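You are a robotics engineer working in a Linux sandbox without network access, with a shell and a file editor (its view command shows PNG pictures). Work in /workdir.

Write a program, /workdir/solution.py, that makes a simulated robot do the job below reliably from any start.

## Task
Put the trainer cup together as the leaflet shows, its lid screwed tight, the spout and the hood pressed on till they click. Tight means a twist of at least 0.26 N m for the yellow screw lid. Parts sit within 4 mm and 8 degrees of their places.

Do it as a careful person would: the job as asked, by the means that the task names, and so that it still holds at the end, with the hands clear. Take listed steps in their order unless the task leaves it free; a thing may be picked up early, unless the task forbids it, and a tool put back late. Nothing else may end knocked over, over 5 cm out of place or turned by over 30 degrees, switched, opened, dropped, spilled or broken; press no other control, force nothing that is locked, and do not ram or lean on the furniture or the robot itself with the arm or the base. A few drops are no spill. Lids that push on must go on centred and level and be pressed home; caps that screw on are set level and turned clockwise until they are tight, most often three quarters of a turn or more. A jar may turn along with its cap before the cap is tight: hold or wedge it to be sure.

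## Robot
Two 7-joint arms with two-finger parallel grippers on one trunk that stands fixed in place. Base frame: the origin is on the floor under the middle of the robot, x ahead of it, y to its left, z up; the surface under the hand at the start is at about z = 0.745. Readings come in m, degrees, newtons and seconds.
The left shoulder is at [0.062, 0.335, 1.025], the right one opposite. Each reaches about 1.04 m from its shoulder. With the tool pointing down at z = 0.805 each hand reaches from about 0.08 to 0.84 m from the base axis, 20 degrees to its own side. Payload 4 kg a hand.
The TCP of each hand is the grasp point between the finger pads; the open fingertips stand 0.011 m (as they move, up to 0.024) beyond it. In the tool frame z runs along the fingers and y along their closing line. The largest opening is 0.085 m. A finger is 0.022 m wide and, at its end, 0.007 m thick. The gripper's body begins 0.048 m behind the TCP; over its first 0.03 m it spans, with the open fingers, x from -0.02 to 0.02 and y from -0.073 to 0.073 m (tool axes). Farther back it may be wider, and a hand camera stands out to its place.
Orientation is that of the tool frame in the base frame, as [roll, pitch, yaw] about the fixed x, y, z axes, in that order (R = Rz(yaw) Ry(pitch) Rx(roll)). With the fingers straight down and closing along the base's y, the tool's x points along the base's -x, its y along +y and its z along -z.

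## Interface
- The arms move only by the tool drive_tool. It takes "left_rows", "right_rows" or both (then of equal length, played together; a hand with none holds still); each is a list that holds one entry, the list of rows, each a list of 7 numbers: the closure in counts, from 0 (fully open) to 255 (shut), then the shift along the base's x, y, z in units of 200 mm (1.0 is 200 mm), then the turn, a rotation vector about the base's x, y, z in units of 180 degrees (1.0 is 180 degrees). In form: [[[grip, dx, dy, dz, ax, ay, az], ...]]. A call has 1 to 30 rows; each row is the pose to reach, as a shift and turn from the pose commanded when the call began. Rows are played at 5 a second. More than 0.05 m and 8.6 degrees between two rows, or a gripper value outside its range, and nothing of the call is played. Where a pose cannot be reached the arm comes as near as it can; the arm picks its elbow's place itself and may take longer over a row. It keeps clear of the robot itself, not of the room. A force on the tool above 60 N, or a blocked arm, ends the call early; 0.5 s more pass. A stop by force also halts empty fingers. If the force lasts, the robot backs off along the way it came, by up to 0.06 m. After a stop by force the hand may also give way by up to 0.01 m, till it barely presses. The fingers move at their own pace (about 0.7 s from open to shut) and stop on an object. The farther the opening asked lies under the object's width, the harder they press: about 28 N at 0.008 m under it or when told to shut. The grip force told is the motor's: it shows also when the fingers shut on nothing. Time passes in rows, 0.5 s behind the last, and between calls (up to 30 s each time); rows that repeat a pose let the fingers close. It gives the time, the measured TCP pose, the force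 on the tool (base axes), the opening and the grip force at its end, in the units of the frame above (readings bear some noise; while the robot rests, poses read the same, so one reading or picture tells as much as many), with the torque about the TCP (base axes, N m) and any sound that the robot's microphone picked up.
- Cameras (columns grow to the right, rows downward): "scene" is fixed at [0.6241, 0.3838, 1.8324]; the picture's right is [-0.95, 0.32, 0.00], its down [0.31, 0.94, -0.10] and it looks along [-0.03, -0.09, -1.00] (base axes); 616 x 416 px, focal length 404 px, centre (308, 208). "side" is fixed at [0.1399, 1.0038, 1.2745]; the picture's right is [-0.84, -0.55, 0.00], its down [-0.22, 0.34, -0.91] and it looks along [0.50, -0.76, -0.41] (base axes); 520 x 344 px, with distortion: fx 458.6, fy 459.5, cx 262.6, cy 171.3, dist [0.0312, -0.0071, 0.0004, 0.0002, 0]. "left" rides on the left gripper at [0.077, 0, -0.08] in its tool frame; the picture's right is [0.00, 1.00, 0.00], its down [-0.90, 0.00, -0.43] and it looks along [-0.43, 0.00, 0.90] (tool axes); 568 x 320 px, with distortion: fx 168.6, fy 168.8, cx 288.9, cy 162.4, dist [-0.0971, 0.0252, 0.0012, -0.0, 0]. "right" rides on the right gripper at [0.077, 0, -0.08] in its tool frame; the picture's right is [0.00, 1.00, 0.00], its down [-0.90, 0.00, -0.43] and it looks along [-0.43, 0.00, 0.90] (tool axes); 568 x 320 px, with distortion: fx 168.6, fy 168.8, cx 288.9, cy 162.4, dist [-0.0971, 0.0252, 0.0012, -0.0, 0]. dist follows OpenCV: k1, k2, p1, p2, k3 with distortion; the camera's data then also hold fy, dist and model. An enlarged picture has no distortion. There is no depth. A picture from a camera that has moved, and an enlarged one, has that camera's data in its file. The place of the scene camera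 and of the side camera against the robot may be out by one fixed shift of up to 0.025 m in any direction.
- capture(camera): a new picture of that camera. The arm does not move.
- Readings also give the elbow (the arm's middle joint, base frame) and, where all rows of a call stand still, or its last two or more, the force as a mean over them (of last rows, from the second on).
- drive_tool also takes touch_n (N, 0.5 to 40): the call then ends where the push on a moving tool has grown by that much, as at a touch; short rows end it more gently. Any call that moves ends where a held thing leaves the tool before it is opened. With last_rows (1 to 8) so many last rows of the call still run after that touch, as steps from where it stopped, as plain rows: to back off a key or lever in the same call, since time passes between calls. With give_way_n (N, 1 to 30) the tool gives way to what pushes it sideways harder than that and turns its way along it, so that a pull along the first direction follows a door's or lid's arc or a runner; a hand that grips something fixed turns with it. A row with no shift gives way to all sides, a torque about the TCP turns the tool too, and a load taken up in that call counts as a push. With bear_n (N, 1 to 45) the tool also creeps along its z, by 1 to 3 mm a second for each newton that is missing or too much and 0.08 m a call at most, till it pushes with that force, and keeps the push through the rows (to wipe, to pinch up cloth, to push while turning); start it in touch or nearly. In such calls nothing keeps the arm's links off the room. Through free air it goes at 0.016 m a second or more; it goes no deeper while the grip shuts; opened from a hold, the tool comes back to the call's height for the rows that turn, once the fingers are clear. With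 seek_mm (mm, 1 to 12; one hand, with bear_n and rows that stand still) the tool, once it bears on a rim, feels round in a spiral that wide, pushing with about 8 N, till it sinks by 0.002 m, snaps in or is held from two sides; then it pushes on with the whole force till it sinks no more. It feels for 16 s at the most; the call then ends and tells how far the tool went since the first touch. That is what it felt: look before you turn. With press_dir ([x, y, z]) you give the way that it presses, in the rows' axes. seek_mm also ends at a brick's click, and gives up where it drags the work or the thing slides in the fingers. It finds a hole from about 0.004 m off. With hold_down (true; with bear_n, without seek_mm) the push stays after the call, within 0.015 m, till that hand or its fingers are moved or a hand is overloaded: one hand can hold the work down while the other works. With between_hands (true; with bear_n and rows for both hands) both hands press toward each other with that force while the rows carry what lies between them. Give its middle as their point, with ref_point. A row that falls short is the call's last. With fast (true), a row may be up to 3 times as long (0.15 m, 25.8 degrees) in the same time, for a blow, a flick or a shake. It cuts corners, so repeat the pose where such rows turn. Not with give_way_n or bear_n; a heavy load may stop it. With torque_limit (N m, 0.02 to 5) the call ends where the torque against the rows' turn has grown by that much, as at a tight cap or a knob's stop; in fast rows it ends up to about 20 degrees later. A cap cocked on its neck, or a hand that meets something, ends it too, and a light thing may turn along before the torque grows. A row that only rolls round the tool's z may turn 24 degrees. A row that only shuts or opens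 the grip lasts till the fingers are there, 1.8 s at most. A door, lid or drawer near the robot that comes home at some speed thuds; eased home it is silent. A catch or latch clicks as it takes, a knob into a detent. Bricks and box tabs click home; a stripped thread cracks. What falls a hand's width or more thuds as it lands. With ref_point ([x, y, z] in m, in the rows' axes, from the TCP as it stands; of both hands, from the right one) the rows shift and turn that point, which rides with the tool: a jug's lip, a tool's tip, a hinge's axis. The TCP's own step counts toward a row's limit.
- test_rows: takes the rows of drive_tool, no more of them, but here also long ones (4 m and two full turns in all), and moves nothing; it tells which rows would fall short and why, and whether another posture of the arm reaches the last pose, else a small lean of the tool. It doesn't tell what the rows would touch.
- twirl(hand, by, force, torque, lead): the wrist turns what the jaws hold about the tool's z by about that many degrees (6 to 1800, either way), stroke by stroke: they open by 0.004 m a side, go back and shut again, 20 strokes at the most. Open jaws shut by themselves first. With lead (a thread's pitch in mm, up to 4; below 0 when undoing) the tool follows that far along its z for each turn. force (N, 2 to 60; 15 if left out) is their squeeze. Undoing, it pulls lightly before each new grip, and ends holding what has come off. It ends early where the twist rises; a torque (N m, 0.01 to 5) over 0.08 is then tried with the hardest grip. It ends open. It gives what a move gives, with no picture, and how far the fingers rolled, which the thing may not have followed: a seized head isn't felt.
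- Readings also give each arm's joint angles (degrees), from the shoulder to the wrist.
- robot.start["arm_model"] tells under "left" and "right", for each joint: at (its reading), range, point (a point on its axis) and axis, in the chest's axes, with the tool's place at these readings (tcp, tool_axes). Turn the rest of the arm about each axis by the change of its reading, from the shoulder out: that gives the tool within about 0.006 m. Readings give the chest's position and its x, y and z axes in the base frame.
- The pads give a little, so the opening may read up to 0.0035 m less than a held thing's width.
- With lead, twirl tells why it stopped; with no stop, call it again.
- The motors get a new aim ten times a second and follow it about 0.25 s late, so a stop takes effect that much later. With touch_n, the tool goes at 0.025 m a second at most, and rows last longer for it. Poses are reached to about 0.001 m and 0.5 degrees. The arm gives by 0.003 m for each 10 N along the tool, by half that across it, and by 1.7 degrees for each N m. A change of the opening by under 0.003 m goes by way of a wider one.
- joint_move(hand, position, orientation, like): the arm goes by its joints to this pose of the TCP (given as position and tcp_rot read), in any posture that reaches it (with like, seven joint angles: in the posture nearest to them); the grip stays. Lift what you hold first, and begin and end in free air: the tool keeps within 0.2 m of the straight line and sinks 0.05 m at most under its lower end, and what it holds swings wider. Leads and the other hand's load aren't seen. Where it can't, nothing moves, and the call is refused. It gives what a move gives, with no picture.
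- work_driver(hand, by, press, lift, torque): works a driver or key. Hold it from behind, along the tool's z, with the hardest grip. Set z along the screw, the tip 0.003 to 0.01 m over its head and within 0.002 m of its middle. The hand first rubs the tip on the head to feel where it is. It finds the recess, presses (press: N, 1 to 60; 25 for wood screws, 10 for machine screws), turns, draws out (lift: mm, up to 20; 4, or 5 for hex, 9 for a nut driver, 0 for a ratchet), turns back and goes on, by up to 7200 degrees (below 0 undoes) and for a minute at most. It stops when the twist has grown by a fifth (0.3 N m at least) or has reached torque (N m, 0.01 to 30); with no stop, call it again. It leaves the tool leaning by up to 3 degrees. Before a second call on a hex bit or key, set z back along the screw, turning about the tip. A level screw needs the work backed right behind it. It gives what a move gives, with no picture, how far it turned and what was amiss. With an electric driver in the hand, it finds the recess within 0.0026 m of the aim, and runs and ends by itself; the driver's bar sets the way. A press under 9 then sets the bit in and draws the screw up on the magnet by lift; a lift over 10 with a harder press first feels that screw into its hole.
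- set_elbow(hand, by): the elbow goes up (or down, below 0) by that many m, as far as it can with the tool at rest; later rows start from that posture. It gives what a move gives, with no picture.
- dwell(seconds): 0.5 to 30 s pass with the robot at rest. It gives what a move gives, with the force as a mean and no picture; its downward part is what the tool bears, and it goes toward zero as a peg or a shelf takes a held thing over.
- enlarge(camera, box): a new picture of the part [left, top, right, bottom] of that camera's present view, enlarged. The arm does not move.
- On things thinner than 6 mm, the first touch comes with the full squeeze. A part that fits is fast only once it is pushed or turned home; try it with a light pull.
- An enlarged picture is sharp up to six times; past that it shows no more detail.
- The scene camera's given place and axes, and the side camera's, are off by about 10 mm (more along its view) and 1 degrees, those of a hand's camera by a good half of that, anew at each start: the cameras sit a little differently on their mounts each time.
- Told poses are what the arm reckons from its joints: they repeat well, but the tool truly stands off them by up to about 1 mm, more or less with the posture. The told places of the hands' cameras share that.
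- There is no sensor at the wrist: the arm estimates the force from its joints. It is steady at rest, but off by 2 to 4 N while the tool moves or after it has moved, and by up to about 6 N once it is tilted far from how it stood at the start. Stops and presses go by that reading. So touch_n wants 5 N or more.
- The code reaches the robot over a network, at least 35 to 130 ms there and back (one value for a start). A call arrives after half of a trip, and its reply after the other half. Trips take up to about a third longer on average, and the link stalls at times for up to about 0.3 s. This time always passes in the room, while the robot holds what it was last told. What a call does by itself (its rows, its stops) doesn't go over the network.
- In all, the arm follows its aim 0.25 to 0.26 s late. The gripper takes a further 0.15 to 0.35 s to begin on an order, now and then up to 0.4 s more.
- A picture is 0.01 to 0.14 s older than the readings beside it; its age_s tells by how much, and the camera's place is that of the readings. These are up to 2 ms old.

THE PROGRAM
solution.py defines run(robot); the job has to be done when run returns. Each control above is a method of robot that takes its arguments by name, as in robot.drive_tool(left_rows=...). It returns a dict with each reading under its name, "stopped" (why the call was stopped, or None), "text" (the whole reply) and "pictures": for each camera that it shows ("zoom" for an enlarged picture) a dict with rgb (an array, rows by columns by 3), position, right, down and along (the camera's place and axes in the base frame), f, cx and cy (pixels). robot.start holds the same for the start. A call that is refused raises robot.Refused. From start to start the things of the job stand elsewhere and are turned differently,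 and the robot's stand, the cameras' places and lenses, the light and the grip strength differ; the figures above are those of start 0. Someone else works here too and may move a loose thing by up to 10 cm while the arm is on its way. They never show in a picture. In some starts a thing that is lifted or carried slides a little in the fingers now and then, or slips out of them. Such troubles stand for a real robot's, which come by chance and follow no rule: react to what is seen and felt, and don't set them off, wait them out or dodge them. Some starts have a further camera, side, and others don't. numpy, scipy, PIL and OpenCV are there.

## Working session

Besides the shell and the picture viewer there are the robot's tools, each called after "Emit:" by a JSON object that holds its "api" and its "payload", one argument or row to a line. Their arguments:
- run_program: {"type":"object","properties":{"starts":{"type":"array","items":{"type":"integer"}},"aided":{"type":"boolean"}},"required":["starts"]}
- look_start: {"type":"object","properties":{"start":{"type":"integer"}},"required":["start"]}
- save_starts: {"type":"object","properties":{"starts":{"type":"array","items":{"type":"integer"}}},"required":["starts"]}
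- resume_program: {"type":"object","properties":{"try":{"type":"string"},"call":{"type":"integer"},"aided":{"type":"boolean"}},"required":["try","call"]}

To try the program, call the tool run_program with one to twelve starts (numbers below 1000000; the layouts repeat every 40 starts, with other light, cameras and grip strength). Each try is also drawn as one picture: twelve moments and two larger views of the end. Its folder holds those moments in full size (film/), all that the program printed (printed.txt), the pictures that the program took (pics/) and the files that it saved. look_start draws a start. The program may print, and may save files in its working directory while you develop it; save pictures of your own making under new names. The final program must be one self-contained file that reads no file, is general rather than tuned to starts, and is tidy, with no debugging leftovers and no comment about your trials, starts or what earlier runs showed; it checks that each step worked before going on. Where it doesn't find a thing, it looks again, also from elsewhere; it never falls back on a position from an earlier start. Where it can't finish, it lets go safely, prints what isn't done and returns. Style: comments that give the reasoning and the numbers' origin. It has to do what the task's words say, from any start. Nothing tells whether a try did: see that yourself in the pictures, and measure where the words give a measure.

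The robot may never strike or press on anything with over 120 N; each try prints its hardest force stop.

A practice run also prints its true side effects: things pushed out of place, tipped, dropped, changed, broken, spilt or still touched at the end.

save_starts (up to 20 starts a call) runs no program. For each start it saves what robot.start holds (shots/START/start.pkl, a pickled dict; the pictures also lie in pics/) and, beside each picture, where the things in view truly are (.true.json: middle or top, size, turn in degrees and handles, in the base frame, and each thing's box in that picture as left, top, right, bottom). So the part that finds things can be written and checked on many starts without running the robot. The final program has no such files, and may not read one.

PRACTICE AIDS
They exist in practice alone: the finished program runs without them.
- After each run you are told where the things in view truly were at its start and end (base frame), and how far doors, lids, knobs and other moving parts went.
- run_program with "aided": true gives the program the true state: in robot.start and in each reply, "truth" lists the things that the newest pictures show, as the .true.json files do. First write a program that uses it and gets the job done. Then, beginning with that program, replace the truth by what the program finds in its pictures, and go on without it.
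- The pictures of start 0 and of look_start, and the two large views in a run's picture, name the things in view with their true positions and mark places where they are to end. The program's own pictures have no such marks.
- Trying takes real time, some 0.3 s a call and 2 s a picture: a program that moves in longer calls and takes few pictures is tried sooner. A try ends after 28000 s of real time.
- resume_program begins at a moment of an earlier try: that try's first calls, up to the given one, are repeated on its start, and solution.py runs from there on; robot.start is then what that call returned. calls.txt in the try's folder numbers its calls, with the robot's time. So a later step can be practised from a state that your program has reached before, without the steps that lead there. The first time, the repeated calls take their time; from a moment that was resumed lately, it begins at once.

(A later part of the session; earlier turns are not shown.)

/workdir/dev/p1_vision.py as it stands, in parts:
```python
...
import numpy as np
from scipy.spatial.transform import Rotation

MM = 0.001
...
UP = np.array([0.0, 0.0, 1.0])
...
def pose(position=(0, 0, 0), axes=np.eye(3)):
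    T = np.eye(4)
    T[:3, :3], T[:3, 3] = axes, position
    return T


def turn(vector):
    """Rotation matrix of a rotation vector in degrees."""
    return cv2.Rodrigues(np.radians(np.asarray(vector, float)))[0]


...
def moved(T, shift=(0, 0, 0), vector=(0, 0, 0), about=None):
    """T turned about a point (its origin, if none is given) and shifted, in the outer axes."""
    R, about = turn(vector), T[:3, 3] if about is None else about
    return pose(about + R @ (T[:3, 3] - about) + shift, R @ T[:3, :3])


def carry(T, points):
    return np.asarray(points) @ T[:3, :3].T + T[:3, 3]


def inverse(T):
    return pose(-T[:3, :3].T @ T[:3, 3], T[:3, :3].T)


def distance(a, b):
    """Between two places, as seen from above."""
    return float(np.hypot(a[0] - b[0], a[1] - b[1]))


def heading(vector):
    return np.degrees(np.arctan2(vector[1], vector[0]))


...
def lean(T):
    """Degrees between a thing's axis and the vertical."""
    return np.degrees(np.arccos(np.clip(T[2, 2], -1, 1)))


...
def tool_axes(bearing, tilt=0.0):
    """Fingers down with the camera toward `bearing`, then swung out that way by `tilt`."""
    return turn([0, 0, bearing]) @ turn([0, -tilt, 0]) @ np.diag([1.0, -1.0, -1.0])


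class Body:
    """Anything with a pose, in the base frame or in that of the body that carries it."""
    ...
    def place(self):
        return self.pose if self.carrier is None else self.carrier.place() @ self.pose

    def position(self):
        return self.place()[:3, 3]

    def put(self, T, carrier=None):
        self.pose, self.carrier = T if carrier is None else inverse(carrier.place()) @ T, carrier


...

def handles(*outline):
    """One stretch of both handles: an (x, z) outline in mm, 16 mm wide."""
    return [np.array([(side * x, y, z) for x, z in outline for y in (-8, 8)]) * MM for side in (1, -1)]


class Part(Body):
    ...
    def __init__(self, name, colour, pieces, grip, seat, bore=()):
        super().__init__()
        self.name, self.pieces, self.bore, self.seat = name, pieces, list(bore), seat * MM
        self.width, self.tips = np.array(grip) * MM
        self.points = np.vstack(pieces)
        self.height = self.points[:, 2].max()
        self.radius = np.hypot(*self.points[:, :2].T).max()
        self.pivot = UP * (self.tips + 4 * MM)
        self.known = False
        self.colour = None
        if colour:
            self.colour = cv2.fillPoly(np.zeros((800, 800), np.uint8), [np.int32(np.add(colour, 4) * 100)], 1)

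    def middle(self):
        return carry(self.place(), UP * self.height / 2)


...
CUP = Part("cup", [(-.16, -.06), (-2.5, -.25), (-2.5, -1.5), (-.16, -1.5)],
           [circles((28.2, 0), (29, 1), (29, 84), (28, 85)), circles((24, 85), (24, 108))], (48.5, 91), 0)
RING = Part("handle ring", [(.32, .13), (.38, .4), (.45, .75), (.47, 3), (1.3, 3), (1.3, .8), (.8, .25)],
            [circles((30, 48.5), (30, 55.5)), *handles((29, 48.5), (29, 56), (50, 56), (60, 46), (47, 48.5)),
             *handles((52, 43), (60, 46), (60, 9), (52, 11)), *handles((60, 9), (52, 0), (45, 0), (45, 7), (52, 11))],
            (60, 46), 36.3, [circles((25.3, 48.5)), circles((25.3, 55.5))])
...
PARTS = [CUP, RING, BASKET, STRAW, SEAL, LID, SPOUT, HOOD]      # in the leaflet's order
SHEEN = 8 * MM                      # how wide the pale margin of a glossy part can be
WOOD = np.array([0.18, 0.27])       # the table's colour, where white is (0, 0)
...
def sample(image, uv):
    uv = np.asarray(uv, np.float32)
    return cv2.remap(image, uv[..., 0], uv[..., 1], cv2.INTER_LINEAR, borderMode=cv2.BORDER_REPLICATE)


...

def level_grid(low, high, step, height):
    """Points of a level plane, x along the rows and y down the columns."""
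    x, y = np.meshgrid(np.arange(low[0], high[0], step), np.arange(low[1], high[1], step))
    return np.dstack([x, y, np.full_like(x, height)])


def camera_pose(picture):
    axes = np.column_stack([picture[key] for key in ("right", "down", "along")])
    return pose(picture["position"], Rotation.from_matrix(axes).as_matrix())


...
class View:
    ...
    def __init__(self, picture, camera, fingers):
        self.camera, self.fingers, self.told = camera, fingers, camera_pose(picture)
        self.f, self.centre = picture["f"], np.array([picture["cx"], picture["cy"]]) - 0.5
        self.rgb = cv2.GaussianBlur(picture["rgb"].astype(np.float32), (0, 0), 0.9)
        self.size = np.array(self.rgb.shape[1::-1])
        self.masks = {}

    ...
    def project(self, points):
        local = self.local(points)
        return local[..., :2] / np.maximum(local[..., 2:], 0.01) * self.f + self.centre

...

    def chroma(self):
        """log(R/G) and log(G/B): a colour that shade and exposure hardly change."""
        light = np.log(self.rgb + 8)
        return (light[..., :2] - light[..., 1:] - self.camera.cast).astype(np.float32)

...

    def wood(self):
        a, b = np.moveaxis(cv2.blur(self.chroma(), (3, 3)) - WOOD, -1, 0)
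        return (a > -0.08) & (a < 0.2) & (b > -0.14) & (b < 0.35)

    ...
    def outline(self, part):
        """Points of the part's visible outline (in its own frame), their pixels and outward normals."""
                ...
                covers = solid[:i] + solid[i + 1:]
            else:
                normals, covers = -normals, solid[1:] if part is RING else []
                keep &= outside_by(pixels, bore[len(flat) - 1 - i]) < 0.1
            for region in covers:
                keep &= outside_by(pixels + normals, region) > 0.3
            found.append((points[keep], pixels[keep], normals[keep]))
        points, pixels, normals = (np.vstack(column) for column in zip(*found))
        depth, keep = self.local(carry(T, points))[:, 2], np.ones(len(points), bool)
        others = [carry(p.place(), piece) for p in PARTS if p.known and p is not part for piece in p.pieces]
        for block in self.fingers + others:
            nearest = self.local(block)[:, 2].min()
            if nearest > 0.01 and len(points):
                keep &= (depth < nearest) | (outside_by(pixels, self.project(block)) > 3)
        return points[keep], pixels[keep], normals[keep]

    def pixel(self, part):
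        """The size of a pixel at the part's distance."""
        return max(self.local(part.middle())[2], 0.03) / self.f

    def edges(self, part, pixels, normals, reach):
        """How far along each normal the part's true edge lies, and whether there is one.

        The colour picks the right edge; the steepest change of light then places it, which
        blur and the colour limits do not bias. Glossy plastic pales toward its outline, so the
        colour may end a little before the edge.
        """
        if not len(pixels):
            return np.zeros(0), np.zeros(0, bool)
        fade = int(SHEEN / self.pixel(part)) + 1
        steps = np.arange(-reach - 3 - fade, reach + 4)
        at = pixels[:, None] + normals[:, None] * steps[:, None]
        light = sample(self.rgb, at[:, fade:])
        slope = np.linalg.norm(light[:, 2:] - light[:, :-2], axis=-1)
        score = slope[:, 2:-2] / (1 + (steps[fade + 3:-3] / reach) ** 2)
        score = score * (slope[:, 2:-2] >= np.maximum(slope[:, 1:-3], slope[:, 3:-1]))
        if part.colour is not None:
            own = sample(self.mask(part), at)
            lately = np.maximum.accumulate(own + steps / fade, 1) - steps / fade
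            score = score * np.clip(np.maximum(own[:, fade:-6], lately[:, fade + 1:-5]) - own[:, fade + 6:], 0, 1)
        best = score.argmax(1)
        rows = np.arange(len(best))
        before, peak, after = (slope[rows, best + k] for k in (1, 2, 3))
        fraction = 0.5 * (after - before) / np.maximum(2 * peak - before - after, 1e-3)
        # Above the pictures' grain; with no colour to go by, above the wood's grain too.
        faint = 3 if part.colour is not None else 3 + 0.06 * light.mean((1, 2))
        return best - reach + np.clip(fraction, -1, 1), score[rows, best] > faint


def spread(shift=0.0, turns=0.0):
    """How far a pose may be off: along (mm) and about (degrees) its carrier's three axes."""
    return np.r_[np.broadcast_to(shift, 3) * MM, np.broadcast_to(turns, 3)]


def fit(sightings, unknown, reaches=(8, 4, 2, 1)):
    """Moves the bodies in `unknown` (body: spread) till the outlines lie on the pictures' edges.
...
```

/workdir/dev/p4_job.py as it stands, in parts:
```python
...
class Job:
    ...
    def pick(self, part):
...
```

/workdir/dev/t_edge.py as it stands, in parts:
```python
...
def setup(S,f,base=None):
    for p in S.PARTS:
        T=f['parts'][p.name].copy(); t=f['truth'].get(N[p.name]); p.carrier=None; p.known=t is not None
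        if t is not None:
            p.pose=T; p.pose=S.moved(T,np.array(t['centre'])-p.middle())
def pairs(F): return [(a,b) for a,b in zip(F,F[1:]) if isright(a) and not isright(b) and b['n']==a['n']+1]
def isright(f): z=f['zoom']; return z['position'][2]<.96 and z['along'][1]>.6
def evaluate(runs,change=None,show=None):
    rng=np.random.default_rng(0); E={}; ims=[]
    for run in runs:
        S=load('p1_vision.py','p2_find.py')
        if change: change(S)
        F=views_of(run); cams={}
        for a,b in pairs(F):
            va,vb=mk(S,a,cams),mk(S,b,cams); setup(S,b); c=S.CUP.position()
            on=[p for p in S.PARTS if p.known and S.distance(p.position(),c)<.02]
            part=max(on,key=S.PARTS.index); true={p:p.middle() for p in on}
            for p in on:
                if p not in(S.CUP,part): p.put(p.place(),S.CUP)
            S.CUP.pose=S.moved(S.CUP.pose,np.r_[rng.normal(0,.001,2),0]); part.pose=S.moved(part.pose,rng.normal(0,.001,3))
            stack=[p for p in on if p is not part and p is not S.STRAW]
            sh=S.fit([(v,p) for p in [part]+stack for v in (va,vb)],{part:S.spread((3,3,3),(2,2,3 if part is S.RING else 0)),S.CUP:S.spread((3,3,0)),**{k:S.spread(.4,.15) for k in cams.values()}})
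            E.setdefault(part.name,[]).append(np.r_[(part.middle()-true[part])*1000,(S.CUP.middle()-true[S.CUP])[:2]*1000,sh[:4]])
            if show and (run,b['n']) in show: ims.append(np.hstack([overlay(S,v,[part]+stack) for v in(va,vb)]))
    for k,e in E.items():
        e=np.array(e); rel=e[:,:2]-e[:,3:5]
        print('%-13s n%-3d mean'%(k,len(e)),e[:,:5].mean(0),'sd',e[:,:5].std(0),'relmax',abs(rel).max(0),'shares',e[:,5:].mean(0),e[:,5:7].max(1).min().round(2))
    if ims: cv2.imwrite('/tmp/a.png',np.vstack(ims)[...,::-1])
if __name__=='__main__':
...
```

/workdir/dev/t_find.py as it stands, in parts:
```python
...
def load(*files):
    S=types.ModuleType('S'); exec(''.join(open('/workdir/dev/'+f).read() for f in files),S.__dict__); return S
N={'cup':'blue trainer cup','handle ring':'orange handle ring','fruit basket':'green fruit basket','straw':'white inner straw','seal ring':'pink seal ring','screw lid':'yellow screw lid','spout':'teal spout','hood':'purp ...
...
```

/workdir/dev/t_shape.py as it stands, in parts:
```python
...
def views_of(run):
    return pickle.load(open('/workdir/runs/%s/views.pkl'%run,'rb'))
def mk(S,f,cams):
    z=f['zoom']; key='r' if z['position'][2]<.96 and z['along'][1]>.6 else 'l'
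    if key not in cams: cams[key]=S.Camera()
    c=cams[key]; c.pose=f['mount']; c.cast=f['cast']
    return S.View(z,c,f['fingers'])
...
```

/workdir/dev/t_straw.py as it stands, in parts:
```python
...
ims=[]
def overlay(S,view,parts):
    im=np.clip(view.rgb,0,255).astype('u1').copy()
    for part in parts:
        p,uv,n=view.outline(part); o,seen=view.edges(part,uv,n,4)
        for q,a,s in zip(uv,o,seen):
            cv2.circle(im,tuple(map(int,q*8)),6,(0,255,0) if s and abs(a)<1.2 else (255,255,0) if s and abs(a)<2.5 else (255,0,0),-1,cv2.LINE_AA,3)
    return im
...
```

```bash
cd /workdir
cat dev/t_find.py | head -30; grep -n "def overlay" -A12 dev/t_straw.py
cat > dev/t_gate.py <<'E'
"""how often the colour gate passes at true outline points, with the background partly taken away"""
import sys; sys.path.insert(0,'/workdir/dev')
from t_edge import *
import os
S=load('p1_vision.py','p2_find.py')
def has(v,p,rgb):
    l=np.log(np.maximum(rgb,0)+8); ch=l[...,:2]-l[...,1:]-v.camera.cast
    a,b=np.moveaxis(np.clip((ch+4)*100,0,799).astype(int),-1,0)
    return (p.colour[b,a]>0)&(rgb.max(-1)>20)
B=(0,.15,.25,.35,.45,.55); R={}
for run in [r for r in sorted(os.listdir('runs')) if r[:3] in('023','026')]:
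    F=views_of(run); cams={}
    for f in F[8:]:
        v=mk(S,f,cams)
        if v.f<400: continue
        setup(S,f)
        for p in S.PARTS:
            t=f['truth'].get(N[p.name])
            if p.colour is None or t is None or t['n']!=f['n'] or t['tilt']>1 or S.lean(p.place())>3: continue
            if v.pixel(p)>.0006: continue
            pts,uv,n=v.outline(p)
            if len(pts)<40: continue
            d=int(.003/v.pixel(p))
            i=S.sample(v.rgb,(uv-n*d)[None])[0]; o=S.sample(v.rgb,(uv+n*d)[None])[0]; o2=S.sample(v.rgb,(uv+n*2*d)[None])[0]
            R.setdefault((p.name,isright(f)),[]).append([has(v,p,i-b*o).mean() for b in B]+[has(v,p,o-b*o2).mean() for b in B])
np.set_printoptions(precision=2,suppress=True,linewidth=200)
for k,r in sorted(R.items()):
    r=np.array(r); print('%-24s n%-4d in'%(k,len(r)),r[:,:6].mean(0),'p5',np.percentile(r[:,:6],5,0),'out',r[:,6:].mean(0))
E
time python3 dev/t_gate.py
```

```text
import sys,glob,pickle,time; sys.path.insert(0,'/workdir/dev')
import numpy as np
from tools import sheet
import types
def load(*files):
    S=types.ModuleType('S'); exec(''.join(open('/workdir/dev/'+f).read() for f in files),S.__dict__); return S
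N={'cup':'blue trainer cup','handle ring':'orange handle ring','fruit basket':'green fruit basket','straw':'white inner straw','seal ring':'pink seal ring','screw lid':'yellow screw lid','spout':'teal spout','hood':'purple hood'}
np.set_printoptions(precision=2,suppress=True,linewidth=200)
if __name__=='__main__':
  for f in sorted(glob.glob('/workdir/runs/008_start*/log.pkl')):
    S=load('p1_vision.py','p2_find.py'); L=pickle.load(open(f,'rb')); t0=time.time()
    cam=S.Camera(); views=[S.View(e['zoom'],cam,[]) for e in L if e['tag'].startswith('survey')]; cam.balance(views)
    tr=L[0]['truth']
    ok=[p for p in S.PARTS if p is not S.STRAW and S.locate(p,views)]
    for p in ok: p.pose[2,3]=S.TABLE+.002
    sights=[s for p in ok for s in S.in_sight(views,p)]
    sh=S.fit(sights,{cam:S.spread(5,.5),**{p:S.table_spread(p) for p in ok}})
    t1=time.time(); S.locate(S.STRAW,views)
    out=[]
    for p in S.PARTS:
        t=tr.get(N[p.name])
        if t is None: out.append('?'); continue
        out.append('%s'%((p.middle()-t['centre'])*1000).round().astype(int) if p.known else 'MISSING '+p.name)
    print(f[-15:-8],'%.1f %.1f'%(t1-t0,time.time()-t1),cam.pose[:3,3]*1000,S.turn_vector(cam.pose[:3,:3]),' '.join(out).replace('  ',' '),'minshare %.2f'%min(sh))
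4:def overlay(S,view,parts):
5-    im=np.clip(view.rgb,0,255).astype('u1').copy()
6-    for part in parts:
7-        p,uv,n=view.outline(part); o,seen=view.edges(part,uv,n,4)
8-        for q,a,s in zip(uv,o,seen):
9-            cv2.circle(im,tuple(map(int,q*8)),6,(0,255,0) if s and abs(a)<1.2 else (255,255,0) if s and abs(a)<2.5 else (255,0,0),-1,cv2.LINE_AA,3)
10-    return im
11-if __name__=='__main__':
12-  rng=np.random.default_rng(0)
13-  for f in sorted(glob.glob('/workdir/runs/008_start*/log.pkl')):
14-    S=load('p1_vision.py','p2_find.py'); L=pickle.load(open(f,'rb'))
15-    cam=S.Camera(); views=[S.View(e['zoom'],cam,[]) for e in L if e['tag'].startswith('survey')]; cam.balance(views)
16-    ok=[p for p in S.PARTS if p is not S.STRAW and S.locate(p,views)]
('cup', np.False_)       n122  in [0.45 0.51 0.5  0.49 0.5  0.51] p5 [0.   0.   0.   0.1  0.24 0.3 ] out [0.03 0.04 0.04 0.05 0.05 0.05]
('cup', np.True_)        n157  in [0.74 0.86 0.87 0.79 0.68 0.58] p5 [0.47 0.51 0.63 0.53 0.37 0.23] out [0.01 0.01 0.01 0.01 0.01 0.01]
('fruit basket', np.False_) n76   in [0.99 0.98 0.9  0.73 0.55 0.46] p5 [0.96 0.92 0.75 0.43 0.28 0.21] out [0.01 0.01 0.01 0.01 0.01 0.  ]
('fruit basket', np.True_) n22   in [0.97 0.85 0.64 0.4  0.28 0.2 ] p5 [0.73 0.71 0.47 0.2  0.03 0.02] out [0. 0. 0. 0. 0. 0.]
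('handle ring', np.False_) n175  in [0.85 0.86 0.86 0.83 0.75 0.59] p5 [0.55 0.58 0.58 0.56 0.5  0.41] out [0.08 0.1  0.11 0.12 0.12 0.13]
('handle ring', np.True_) n156  in [0.92 0.95 0.9  0.79 0.52 0.37] p5 [0.68 0.72 0.72 0.6  0.31 0.23] out [0.02 0.02 0.02 0.02 0.02 0.02]
('hood', np.False_)      n43   in [0.61 0.74 0.8  0.81 0.77 0.68] p5 [0.09 0.37 0.42 0.47 0.35 0.27] out [0.01 0.01 0.01 0.   0.   0.01]
('screw lid', np.False_) n120  in [0.89 0.93 0.94 0.92 0.86 0.79] p5 [0.6  0.6  0.56 0.51 0.42 0.38] out [0.01 0.01 0.01 0.01 0.01 0.01]
('screw lid', np.True_)  n62   in [0.96 0.96 0.93 0.84 0.64 0.53] p5 [0.81 0.83 0.81 0.66 0.44 0.29] out [0.   0.   0.   0.01 0.01 0.01]
('seal ring', np.False_) n31   in [1.   0.99 0.95 0.87 0.74 0.61] p5 [1.   0.96 0.86 0.63 0.41 0.3 ] out [0.01 0.01 0.01 0.01 0.01 0.01]
('seal ring', np.True_)  n18   in [1.   0.98 0.93 0.85 0.61 0.47] p5 [0.98 0.93 0.79 0.62 0.05 0.04] out [0.01 0.01 0.01 0.01 0.01 0.01]
('spout', np.False_)     n37   in [0.88 0.8  0.73 0.63 0.44 0.2 ] p5 [0.73 0.63 0.56 0.3  0.09 0.  ] out [0.01 0.02 0.02 0.02 0.01 0.01]
('spout', np.True_)      n6    in [0.99 1.   0.99 0.97 0.89 0.8 ] p5 [0.98 0.99 0.98 0.89 0.71 0.55] out [0. 0. 0. 0. 0. 0.]
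real	0m10.986s
user	0m10.824s
sys	0m0.250s
```

```bash
cd /workdir && cp -r dev /tmp/dev_026 && python3 - <<'E'
import re
s=open('dev/p1_vision.py').read()

# --- exact occlusion by convex blocks
s=s.replace('''from scipy.spatial.transform import Rotation
''','''from scipy.spatial import ConvexHull
from scipy.spatial.transform import Rotation
''')
s=s.replace('''def handles(*outline):''','''def faces(points):
    """The planes (outward normal, offset) round a convex piece."""
    return np.unique(ConvexHull(points).equations.round(5), axis=0)


def handles(*outline):''')
s=s.replace('''        self.points = np.vstack(pieces)
''','''        self.points, self.faces = np.vstack(pieces), [faces(piece) for piece in pieces]
''')
s=s.replace('''def level_grid(''','''def hidden(points, eye, planes):
    """Whether the sight line to each point comes within 1 mm of the convex piece in those planes."""
    near, far = (np.dot(ends, planes[:, :3].T) + planes[:, 3] - MM for ends in (eye, points))
    crossing = near / np.where(near == far, 1e-9, near - far)
    return np.where(near >= far, crossing, 0).max(1) < np.where(near < far, crossing, 1).min(1, initial=1)


def level_grid(''')
old=s[s.index("        depth, keep = self.local(carry(T, points))"):s.index("    def pixel(self, part):")]
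s=s.replace(old,'''        sight = carry(T, points), (self.told @ self.camera.pose)[:3, 3]
        keep = ~np.any([hidden(*sight, planes) for planes in self.fingers], 0)
        for other in PARTS:
            if other.known and other is not part and self.overlap(part, other):
                local = [carry(inverse(other.place()), ends) for ends in sight]
                keep &= ~np.any([hidden(*local, planes) for planes in other.faces], 0)
        return points[keep], pixels[keep], normals[keep]

    def overlap(self, *parts):
        """Whether the balls round two parts overlap in the picture."""
        a, b = (self.project(part.middle()) for part in parts)
        return distance(a, b) < 1.5 * sum(part.size / self.pixel(part) for part in parts)

''')
s=s.replace('''        self.pivot = UP * (self.tips + 4 * MM)
''','''        self.size = np.hypot(self.radius, self.height / 2)      # of the ball round its middle
        self.pivot = UP * (self.tips + 4 * MM)
''')
s=s.replace('''        self.camera, self.fingers, self.told = camera, fingers, camera_pose(picture)
''','''        self.camera, self.told = camera, camera_pose(picture)
        self.fingers = [faces(block) for block in fingers]
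''')
# --- colour
old=s[s.index("    def chroma(self):"):s.index("    def wood(self):")]
s=s.replace(old,'''    def chroma(self, rgb=None):
        """log(R/G) and log(G/B): a colour that shade and exposure hardly change."""
        light = np.log(np.maximum(self.rgb if rgb is None else rgb, 0) + 8)
        return (light[..., :2] - light[..., 1:] - self.camera.cast).astype(np.float32)

    def tinted(self, part, rgb):
        """Where the light has the part's colour."""
        a, b = np.moveaxis(np.clip((self.chroma(rgb) + 4) * 100, 0, 799).astype(int), -1, 0)
        return (part.colour[b, a] > 0) & (rgb.max(-1) > 28)

    def mask(self, part):
        if part not in self.masks:
            self.masks[part] = np.float32(self.tinted(part, self.rgb))
        return self.masks[part]

''')
s=s.replace('''            score = score * np.clip(np.maximum(own[:, fade:-6], lately[:, fade + 1:-5]) - own[:, fade + 6:], 0, 1)
''','''            through = np.any([self.tinted(part, light[:, :-6] - share * light[:, 6:]) for share in SHARES], 0)
            score = score * np.clip(np.maximum(np.maximum(own[:, fade:-6], through), lately[:, fade + 1:-5]) - own[:, fade + 6:], 0, 1)
''')
s=s.replace("SHEEN = 8 * MM ","SHARES = (0, .2, .4, .6)\nSHEEN = 8 * MM ")
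open('dev/p1_vision.py','w').write(s)
E
cat > dev/t_bench.py <<'E'
"""offline: two-camera fits and close-ups from perturbed truth"""
import sys,os; sys.path.insert(0,'/workdir/dev')
from t_edge import *
RUNS=[r for r in sorted(os.listdir('/workdir/runs')) if r[:3] in('023','026') or r[:3]>'026' and os.path.exists('/workdir/runs/%s/views.pkl'%r)]
def truthset(S,f):
    """parts at their true places; None if unsure"""
    ok={}
    for p in S.PARTS:
        t=f['truth'].get(N[p.name]); p.carrier=None; p.known=t is not None
        if t is None: continue
        T=f['parts'][p.name].copy()
        if t['tilt']<=1: T=S.pose((0,0,0),S.turn((0,0,t['yaw'])))
        ok[p]=t['n']>=f['n']-1 and abs(S.lean(T)-t['tilt'])<2
        p.pose=T; p.pose=S.moved(T,np.array(t['centre'])-p.middle())
    return ok
def cases(S,runs):
    for run in runs:
        F=views_of(run); cams={}
        for a,b in pairs(F):
            ok=truthset(S,b); c=S.CUP.position()
            if not ok.get(S.CUP) or abs(c[2]-S.TABLE)>.002: continue
            on=[p for p in S.PARTS if p.known and S.distance(p.position(),c)<.02]
            part=max(on,key=S.PARTS.index)
            if part is S.CUP or not ok[part]: continue
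            va,vb=mk(S,a,cams),mk(S,b,cams); true={p:p.place() for p in on}
            for p in on:
                if p not in(S.CUP,part): p.put(p.place(),S.CUP)
            held=part.position()[2]>S.TABLE+part.seat+.009
            yield run,b['n'],part,held,va,vb,on,true,cams
def pairbench(change=None,big=False,runs=RUNS,show=(),reaches=(8,4,2,1)):
    S=load('p1_vision.py','p2_find.py'); rng=np.random.default_rng(0); E={}; bad=[]; ims=[]
    if change: change(S)
    for run,n,part,held,va,vb,on,true,cams in cases(S,runs):
        hand=S.Body(); hand.pose=S.pose((0,0,0),S.tool_axes(S.heading(vb.told[:3,0])+90))
        part.put(part.place(),hand); k=3 if big and held else 1
        S.CUP.pose=S.moved(S.CUP.pose,np.r_[rng.normal(0,.001,2),0])
        part.pose=S.moved(part.pose,rng.normal(0,.001,3)*(k,.3,k),rng.normal(0,1,3)*(.3,k*1.5*held,0),S.carry(part.pose,part.pivot))
        stack=[p for p in on if p is not part and p is not S.STRAW]
        lim=S.spread((4,.4,4),(1.5 if part in (S.SEAL,S.RING) else .6,6,6*(part is S.RING))) if held else S.spread((2,1.2,3),(2.5,2.5,6*(part is S.RING)))
        sh=S.fit([(v,p) for p in [part]+stack for v in (va,vb)],{part:lim,S.CUP:S.spread((3,3,0)),**{k:S.spread(.4,.15) for k in cams.values()}},reaches)
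        e=((part.position()-true[part][:3,3])-(S.CUP.position()-true[S.CUP][:3,3]))*1000
        tilt=np.degrees(np.arccos(np.clip(part.place()[:3,2]@true[part][:3,2],-1,1)))
        cnt=[len(v.outline(part)[0]) for v in (va,vb)]
        E.setdefault((S.PARTS.index(part),part.name,held),[]).append(np.r_[e,tilt,sh[:3],cnt])
        if np.hypot(*e[:2])>2.5 or abs(e[2])>3.5 or tilt>3.5: bad.append((run[-8:],n,part.name,e.round(1).tolist(),round(tilt,1),np.round(sh[:3],2).tolist()))
        if (run[-2:],n) in show: ims.append(np.hstack([overlay(S,v,[part]+stack) for v in(va,vb)]))
    for k,e in sorted(E.items()):
        e=np.array(e)
        print('%-12s %s n%-3d rms'%(k[1],'HS'[not k[2]],len(e)),np.sqrt((e[:,:4]**2).mean(0)),'shares',e[:,4:7].mean(0),'min',e[:,4:7].min(0),'pts',e[:,7:].min(0).astype(int))
    print(len(bad),'bad'); [print('  ',*b) for b in bad[:12]]
    if ims: cv2.imwrite('/tmp/a.png',np.vstack(ims)[...,::-1])
if __name__=='__main__':
    def old(S): S.SHARES=(0,)
    def nosheen(S): S.SHEEN=0
    for name in sys.argv[1:]:
        print('==',name); pairbench({'old':old,'new':None,'nosheen':nosheen}[name])
E
(time python3 dev/t_bench.py old > /tmp/o1.txt 2>&1 &) ; time python3 dev/t_bench.py new nosheen > /tmp/o2.txt 2>&1; cat /tmp/o1.txt /tmp/o2.txt
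```

```text
== old
handle ring  S n10  rms [0.67 1.31 0.38 1.51] shares [0.5  0.75 0.87] min [0.44 0.57 0.79] pts [283 122]
handle ring  H n20  rms [0.32 0.61 1.17 0.69] shares [0.55 0.77 0.96] min [0.49 0.69 0.91] pts [336 220]
fruit basket S n10  rms [0.44 0.6  1.06 0.29] shares [0.99 0.99 0.76] min [0.97 0.96 0.56] pts [66 75]
fruit basket H n30  rms [0.57 0.44 0.79 0.4 ] shares [0.88 0.87 0.84] min [0.74 0.7  0.71] pts [90 88]
straw        S n10  rms [3.09 2.96 0.43 2.03] shares [0.82 0.83 0.78] min [0.7 0.6 0.6] pts [53 66]
straw        H n20  rms [2.83 0.46 0.95 2.14] shares [0.82 0.93 0.8 ] min [0.22 0.33 0.58] pts [52 82]
seal ring    S n10  rms [0.44 0.52 0.43 0.9 ] shares [0.99 0.97 0.76] min [0.97 0.93 0.55] pts [41 92]
seal ring    H n15  rms [0.28 0.37 0.65 1.6 ] shares [0.92 0.93 0.82] min [0.44 0.75 0.61] pts [ 46 149]
screw lid    S n36  rms [0.28 0.79 0.65 0.67] shares [0.94 0.97 0.88] min [0.9  0.91 0.56] pts [151 150]
screw lid    H n20  rms [0.5  0.54 0.98 0.54] shares [0.96 0.9  0.83] min [0.89 0.81 0.68] pts [74 78]
spout        S n11  rms [0.19 0.11 0.2  1.2 ] shares [0.88 0.97 0.86] min [0.86 0.83 0.61] pts [54 45]
spout        H n18  rms [0.56 0.4  0.58 3.36] shares [0.86 0.9  0.87] min [0.29 0.62 0.67] pts [43 35]
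hood         S n7   rms [0.18 0.32 0.58 0.76] shares [0.75 0.98 0.85] min [0.62 0.95 0.67] pts [ 68 100]
hood         H n17  rms [0.57 0.39 1.87 0.89] shares [0.89 0.47 0.87] min [0.7  0.25 0.7 ] pts [44 76]
14 bad
   _start84 132 straw [1.3, -4.4, 0.2] 2.2 [0.87, 0.79, 0.7]
   _start86 100 straw [-12.4, -0.4, -3.2] 9.4 [0.22, 0.33, 0.82]
   _start86 106 straw [2.1, -4.1, 0.2] 2.1 [0.84, 0.75, 0.77]
   _start81 106 straw [-0.7, -2.9, 0.4] 1.2 [0.8, 0.93, 0.86]
   _start82 105 straw [3.4, -2.8, 0.2] 1.9 [0.8, 0.91, 0.8]
   _start82 249 hood [-0.6, 0.3, 5.9] 0.6 [0.7, 0.39, 0.98]
   _start85 112 straw [2.0, -3.0, 0.2] 1.5 [0.83, 0.81, 0.85]
   _start87 123 straw [7.7, -0.2, 1.1] 3.9 [0.7, 0.6, 0.67]
   _start87 142 seal ring [0.3, 0.2, -2.1] 4.8 [0.44, 0.75, 0.85]
   _start88 124 straw [1.9, -1.9, 0.2] 1.3 [0.88, 0.94, 0.89]
   _start88 273 hood [-0.0, 0.2, 4.1] 1.2 [0.83, 0.61, 0.92]
   _start89 167 straw [2.3, -3.1, 0.2] 2.0 [0.79, 0.73, 0.6]
== new
handle ring  S n10  rms [0.65 1.36 0.37 1.67] shares [0.48 0.76 0.86] min [0.41 0.59 0.73] pts [300 127]
handle ring  H n20  rms [0.35 0.57 1.18 0.66] shares [0.55 0.77 0.96] min [0.49 0.68 0.91] pts [335 219]
fruit basket S n10  rms [0.45 0.56 1.12 0.3 ] shares [0.99 0.99 0.76] min [0.97 0.97 0.65] pts [66 78]
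fruit basket H n30  rms [0.55 0.45 0.79 0.39] shares [0.89 0.87 0.87] min [0.76 0.73 0.73] pts [90 87]
straw        S n10  rms [2.93 3.06 0.43 2.01] shares [0.82 0.82 0.75] min [0.71 0.59 0.63] pts [53 66]
straw        H n20  rms [2.7  0.46 0.97 2.09] shares [0.81 0.93 0.83] min [0.15 0.43 0.63] pts [52 82]
seal ring    S n10  rms [0.43 0.46 0.37 0.88] shares [0.99 0.97 0.76] min [0.97 0.92 0.56] pts [41 92]
seal ring    H n15  rms [0.29 0.35 0.65 1.79] shares [0.9  0.93 0.83] min [0.52 0.71 0.7 ] pts [ 46 149]
screw lid    S n36  rms [0.24 0.56 0.63 0.61] shares [0.95 0.97 0.88] min [0.89 0.93 0.53] pts [149 150]
screw lid    H n20  rms [0.47 0.5  0.96 0.52] shares [0.96 0.9  0.85] min [0.9  0.81 0.72] pts [74 84]
spout        S n11  rms [0.22 0.1  0.22 1.24] shares [0.88 0.97 0.84] min [0.86 0.85 0.61] pts [54 45]
spout        H n18  rms [0.54 0.42 0.59 3.42] shares [0.85 0.9  0.89] min [0.35 0.62 0.7 ] pts [43 35]
hood         S n7   rms [0.18 0.27 0.56 0.64] shares [0.76 0.98 0.86] min [0.62 0.96 0.64] pts [ 68 100]
hood         H n17  rms [0.55 0.37 1.73 0.94] shares [0.88 0.71 0.92] min [0.63 0.31 0.81] pts [45 75]
14 bad
   _start84 132 straw [1.3, -4.4, 0.2] 2.2 [0.87, 0.79, 0.7]
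   _start86 100 straw [-11.8, -0.3, -3.3] 9.1 [0.15, 0.43, 0.84]
   _start86 106 straw [1.7, -4.1, 0.2] 2.0 [0.84, 0.72, 0.75]
   _start81 106 straw [-0.8, -3.3, 0.4] 1.4 [0.8, 0.9, 0.84]
   _start82 105 straw [3.0, -2.8, 0.2] 1.8 [0.85, 0.91, 0.79]
   _start82 249 hood [-0.7, 0.4, 5.1] 1.4 [0.63, 0.31, 0.98]
   _start85 112 straw [2.1, -3.2, 0.2] 1.6 [0.83, 0.81, 0.78]
   _start87 123 straw [7.4, 0.3, 1.1] 3.7 [0.71, 0.59, 0.67]
   _start87 142 seal ring [0.4, 0.4, -1.9] 5.6 [0.52, 0.71, 0.89]
   _start88 124 straw [2.0, -2.0, 0.2] 1.4 [0.88, 0.94, 0.86]
   _start88 273 hood [0.0, 0.2, 4.1] 1.3 [0.81, 0.61, 0.97]
   _start89 167 straw [2.0, -3.3, 0.2] 2.0 [0.79, 0.74, 0.63]
== nosheen
handle ring  S n10  rms [0.71 1.45 0.33 1.76] shares [0.48 0.75 0.8 ] min [0.41 0.58 0.69] pts [316 127]
handle ring  H n20  rms [0.32 0.65 1.21 0.67] shares [0.51 0.76 0.84] min [0.43 0.66 0.62] pts [335 219]
fruit basket S n10  rms [0.43 0.57 1.19 0.29] shares [0.99 0.99 0.67] min [0.97 0.97 0.47] pts [65 78]
fruit basket H n30  rms [0.5  0.56 0.78 0.5 ] shares [0.89 0.81 0.83] min [0.74 0.68 0.62] pts [90 88]
straw        S n10  rms [2.95 3.1  0.43 2.03] shares [0.82 0.82 0.64] min [0.71 0.59 0.44] pts [53 66]
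straw        H n20  rms [2.88 0.47 0.95 2.17] shares [0.82 0.93 0.78] min [0.22 0.32 0.55] pts [52 82]
seal ring    S n10  rms [0.44 0.45 0.35 0.93] shares [0.99 0.97 0.69] min [0.97 0.93 0.55] pts [40 92]
seal ring    H n15  rms [0.36 0.35 0.35 1.05] shares [0.95 0.94 0.74] min [0.82 0.89 0.51] pts [ 46 149]
screw lid    S n36  rms [0.25 0.55 0.62 0.58] shares [0.93 0.98 0.75] min [0.83 0.93 0.49] pts [149 150]
screw lid    H n20  rms [0.47 0.49 0.95 0.52] shares [0.96 0.87 0.81] min [0.9  0.78 0.6 ] pts [74 84]
spout        S n11  rms [0.23 0.11 0.26 1.04] shares [0.87 1.   0.73] min [0.86 0.98 0.51] pts [54 45]
spout        H n18  rms [0.55 0.42 0.58 3.42] shares [0.85 0.89 0.8 ] min [0.31 0.65 0.5 ] pts [43 35]
hood         S n7   rms [0.18 0.29 0.57 0.63] shares [0.76 0.98 0.75] min [0.64 0.96 0.47] pts [ 68 100]
hood         H n17  rms [0.59 0.4  1.95 1.01] shares [0.8  0.57 0.88] min [0.5  0.12 0.65] pts [45 73]
14 bad
   _start84 132 straw [1.4, -4.5, 0.2] 2.3 [0.87, 0.76, 0.7]
   _start86 100 straw [-12.6, -0.5, -3.2] 9.5 [0.22, 0.32, 0.82]
   _start86 106 straw [1.8, -4.1, 0.2] 2.0 [0.84, 0.72, 0.75]
   _start81 106 straw [-0.8, -3.2, 0.4] 1.4 [0.8, 0.93, 0.79]
   _start82 105 straw [3.5, -2.9, 0.2] 1.9 [0.8, 0.91, 0.54]
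   _start82 249 hood [-0.6, 0.7, 5.0] 1.3 [0.7, 0.12, 0.98]
   _start85 112 straw [2.2, -3.2, 0.2] 1.7 [0.83, 0.8, 0.44]
   _start87 123 straw [7.4, 0.2, 1.1] 3.7 [0.71, 0.59, 0.69]
   _start88 124 straw [2.0, -2.1, 0.2] 1.4 [0.88, 0.94, 0.59]
   _start88 273 hood [0.0, 0.2, 4.1] 1.3 [0.81, 0.62, 0.95]
   _start89 167 straw [1.3, -3.3, 0.3] 1.7 [0.8, 0.7, 0.52]
   _start90 110 straw [1.4, -3.3, 0.3] 1.8 [0.85, 0.94, 0.69]
real	1m3.150s
user	1m1.907s
sys	0m0.378s

real	2m11.599s
user	2m9.638s
sys	0m0.453s
```

```bash
cd /workdir && python3 - <<'E'
import sys; sys.path.insert(0,'dev')
from t_bench import *
import t_bench
pairbench(None,runs=['023_start86','026_start82','026_start87','026_start88'],show={('86',100),('82',249),('87',142),('88',273)})
E
```

```text
handle ring  S n4   rms [0.83 1.17 0.4  1.33] shares [0.51 0.8  0.86] min [0.44 0.7  0.8 ] pts [301 122]
handle ring  H n8   rms [0.36 0.61 1.08 0.57] shares [0.54 0.76 0.95] min [0.49 0.7  0.92] pts [342 228]
fruit basket S n4   rms [0.23 0.68 1.13 0.31] shares [0.99 0.98 0.79] min [0.97 0.97 0.75] pts [67 78]
fruit basket H n8   rms [0.45 0.49 0.84 0.46] shares [0.84 0.89 0.92] min [0.76 0.79 0.83] pts [92 90]
straw        S n4   rms [2.26 3.37 0.28 1.85] shares [0.82 0.81 0.76] min [0.79 0.69 0.65] pts [55 68]
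straw        H n8   rms [5.21 0.92 5.58 2.61] shares [0.85 0.9  0.91] min [0.2  0.46 0.88] pts [52 84]
seal ring    S n4   rms [0.18 0.53 0.49 0.77] shares [0.99 0.97 0.79] min [0.97 0.97 0.76] pts [41 94]
seal ring    H n7   rms [0.4  0.26 0.73 2.57] shares [0.9  0.91 0.82] min [0.5  0.72 0.67] pts [ 46 156]
screw lid    S n18  rms [0.2  0.59 0.61 0.6 ] shares [0.95 0.98 0.89] min [0.9  0.94 0.71] pts [155 150]
screw lid    H n8   rms [0.39 0.48 0.94 0.51] shares [0.97 0.92 0.92] min [0.95 0.82 0.83] pts [77 85]
spout        S n3   rms [0.2  0.13 0.23 1.12] shares [0.89 1.   0.96] min [0.88 1.   0.95] pts [57 45]
spout        H n6   rms [0.61 0.25 0.51 3.43] shares [0.86 0.9  0.97] min [0.49 0.74 0.94] pts [49 45]
hood         S n3   rms [0.21 0.12 0.7  0.74] shares [0.84 0.98 0.95] min [0.75 0.97 0.92] pts [ 68 101]
hood         H n6   rms [0.35 0.37 2.81 0.79] shares [0.83 0.62 0.97] min [0.65 0.36 0.94] pts [45 76]
9 bad
   _start86 106 straw [1.9, -4.1, 0.2] 2.0 [0.84, 0.72, 0.75]
   _start82 96 straw [-14.7, -2.4, -15.7] 7.3 [0.2, 0.46, 0.91]
   _start82 105 straw [3.6, -2.9, 0.2] 2.0 [0.8, 0.91, 0.79]
   _start82 227 spout [-1.1, 0.2, 0.8] 8.0 [0.49, 0.74, 1.0]
   _start82 249 hood [-0.6, 0.3, 5.4] 0.9 [0.65, 0.36, 0.98]
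   _start87 123 straw [-0.5, -3.9, 0.5] 1.9 [0.79, 0.69, 0.65]
   _start87 142 seal ring [0.6, 0.5, -1.7] 6.3 [0.5, 0.72, 0.89]
   _start88 124 straw [2.0, -2.2, 0.2] 1.4 [0.88, 0.91, 0.86]
   _start88 273 hood [0.0, 0.2, 4.2] 1.3 [0.79, 0.62, 0.97]
```

View /tmp/a.png

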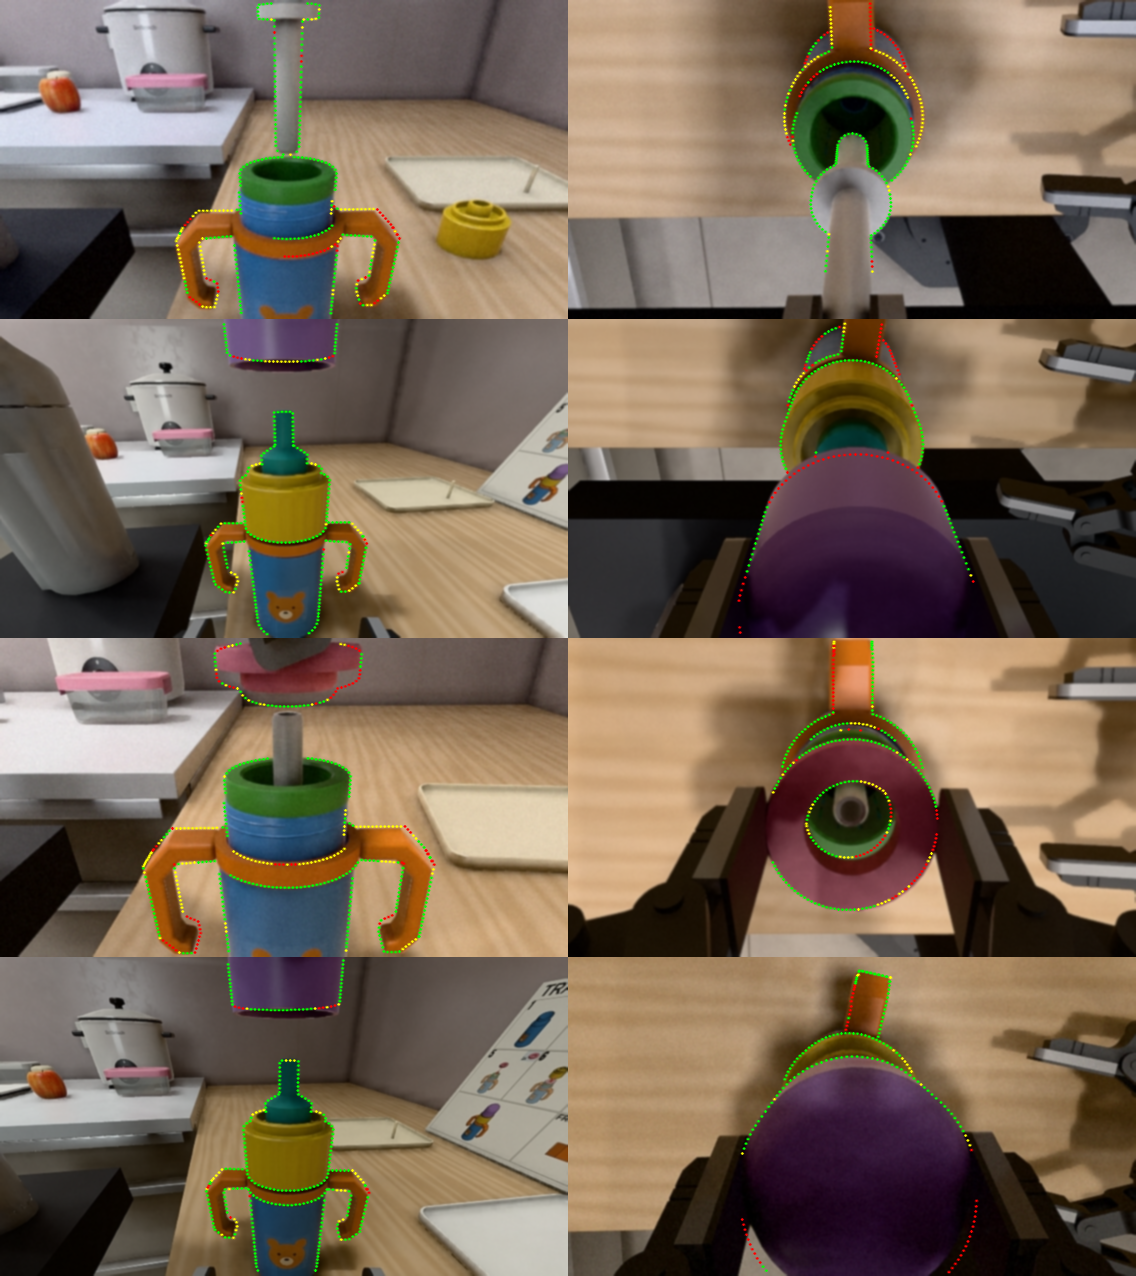

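```bash
cd /workdir && cat > /tmp/r.py <<'E'
import sys; sys.path.insert(0,'/workdir/dev')
from t_bench import *
S=load('p1_vision.py','p2_find.py'); ims=[]
for run,n,part,held,va,vb,on,true,cams in cases(S,['026_start87','026_start88','026_start82']):
    if part is S.SEAL and not held or part is S.BASKET and not held and run[-1]=='7':
        stack=[p for p in on if p is not S.STRAW]
        S.fit([(v,p) for p in stack for v in (va,vb)],{S.CUP:S.spread((3,3,0)),S.RING:S.spread(1,(1,1,4)),**{k:S.spread(.4,.15) for k in cams.values()}})
        T=S.RING.place(); print(run,n,T[:3,3],S.heading(T[:3,0]),S.lean(T))
        sc=8
        x,z=np.meshgrid(np.arange(20,68,1/sc)*1e-3,np.arange(62,-6,-1/sc)*1e-3)
        row=[]
        for side in (1,-1):
            ysign=-1 if T[1,1]>0 else 1
            P=S.carry(T,np.dstack([x*side,np.full_like(x,ysign*.008),z]))
            im=np.clip(S.sample(va.rgb,va.project(P))*1.4,0,255).astype('u1')
            for h in range(0,62,10):
                r=int((62-h)*sc); cv2.line(im,(0,r),(im.shape[1],r),(0,0,255),1); cv2.putText(im,str(h),(2,r-2),0,.4,(0,0,255))
            for w in range(30,68,10):
                c=int((w-20)*sc); cv2.line(im,(c,0),(c,im.shape[0]),(0,0,255),1); cv2.putText(im,str(w),(c+2,12),0,.4,(0,0,255))
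            for piece in S.RING.pieces[1:]:
                q=piece[(piece[:,0]>0)&(piece[:,1]>0)]*1000
                if len(q): cv2.polylines(im,[np.int32(np.c_[(q[:,0]-20)*sc,(62-q[:,2])*sc])],True,(0,255,0),1)
            row.append(im)
        ims.append(np.hstack(row))
cv2.imwrite('/tmp/a.png',np.vstack([np.hstack(ims[:2]),np.hstack(ims[2:4])])[...,::-1])
E
python3 /tmp/r.py
```

```text
026_start87 102 [0.4  0.21 0.78] -0.08350488491419103 1.027203928804887
026_start87 148 [0.4  0.21 0.78] -0.5071091094898909 1.3154680215338417
026_start88 144 [0.39 0.19 0.78] 177.0543210619199 0.6340990552364436
026_start82 126 [0.29 0.21 0.78] 1.5611560480469495 1.21739771971316
```

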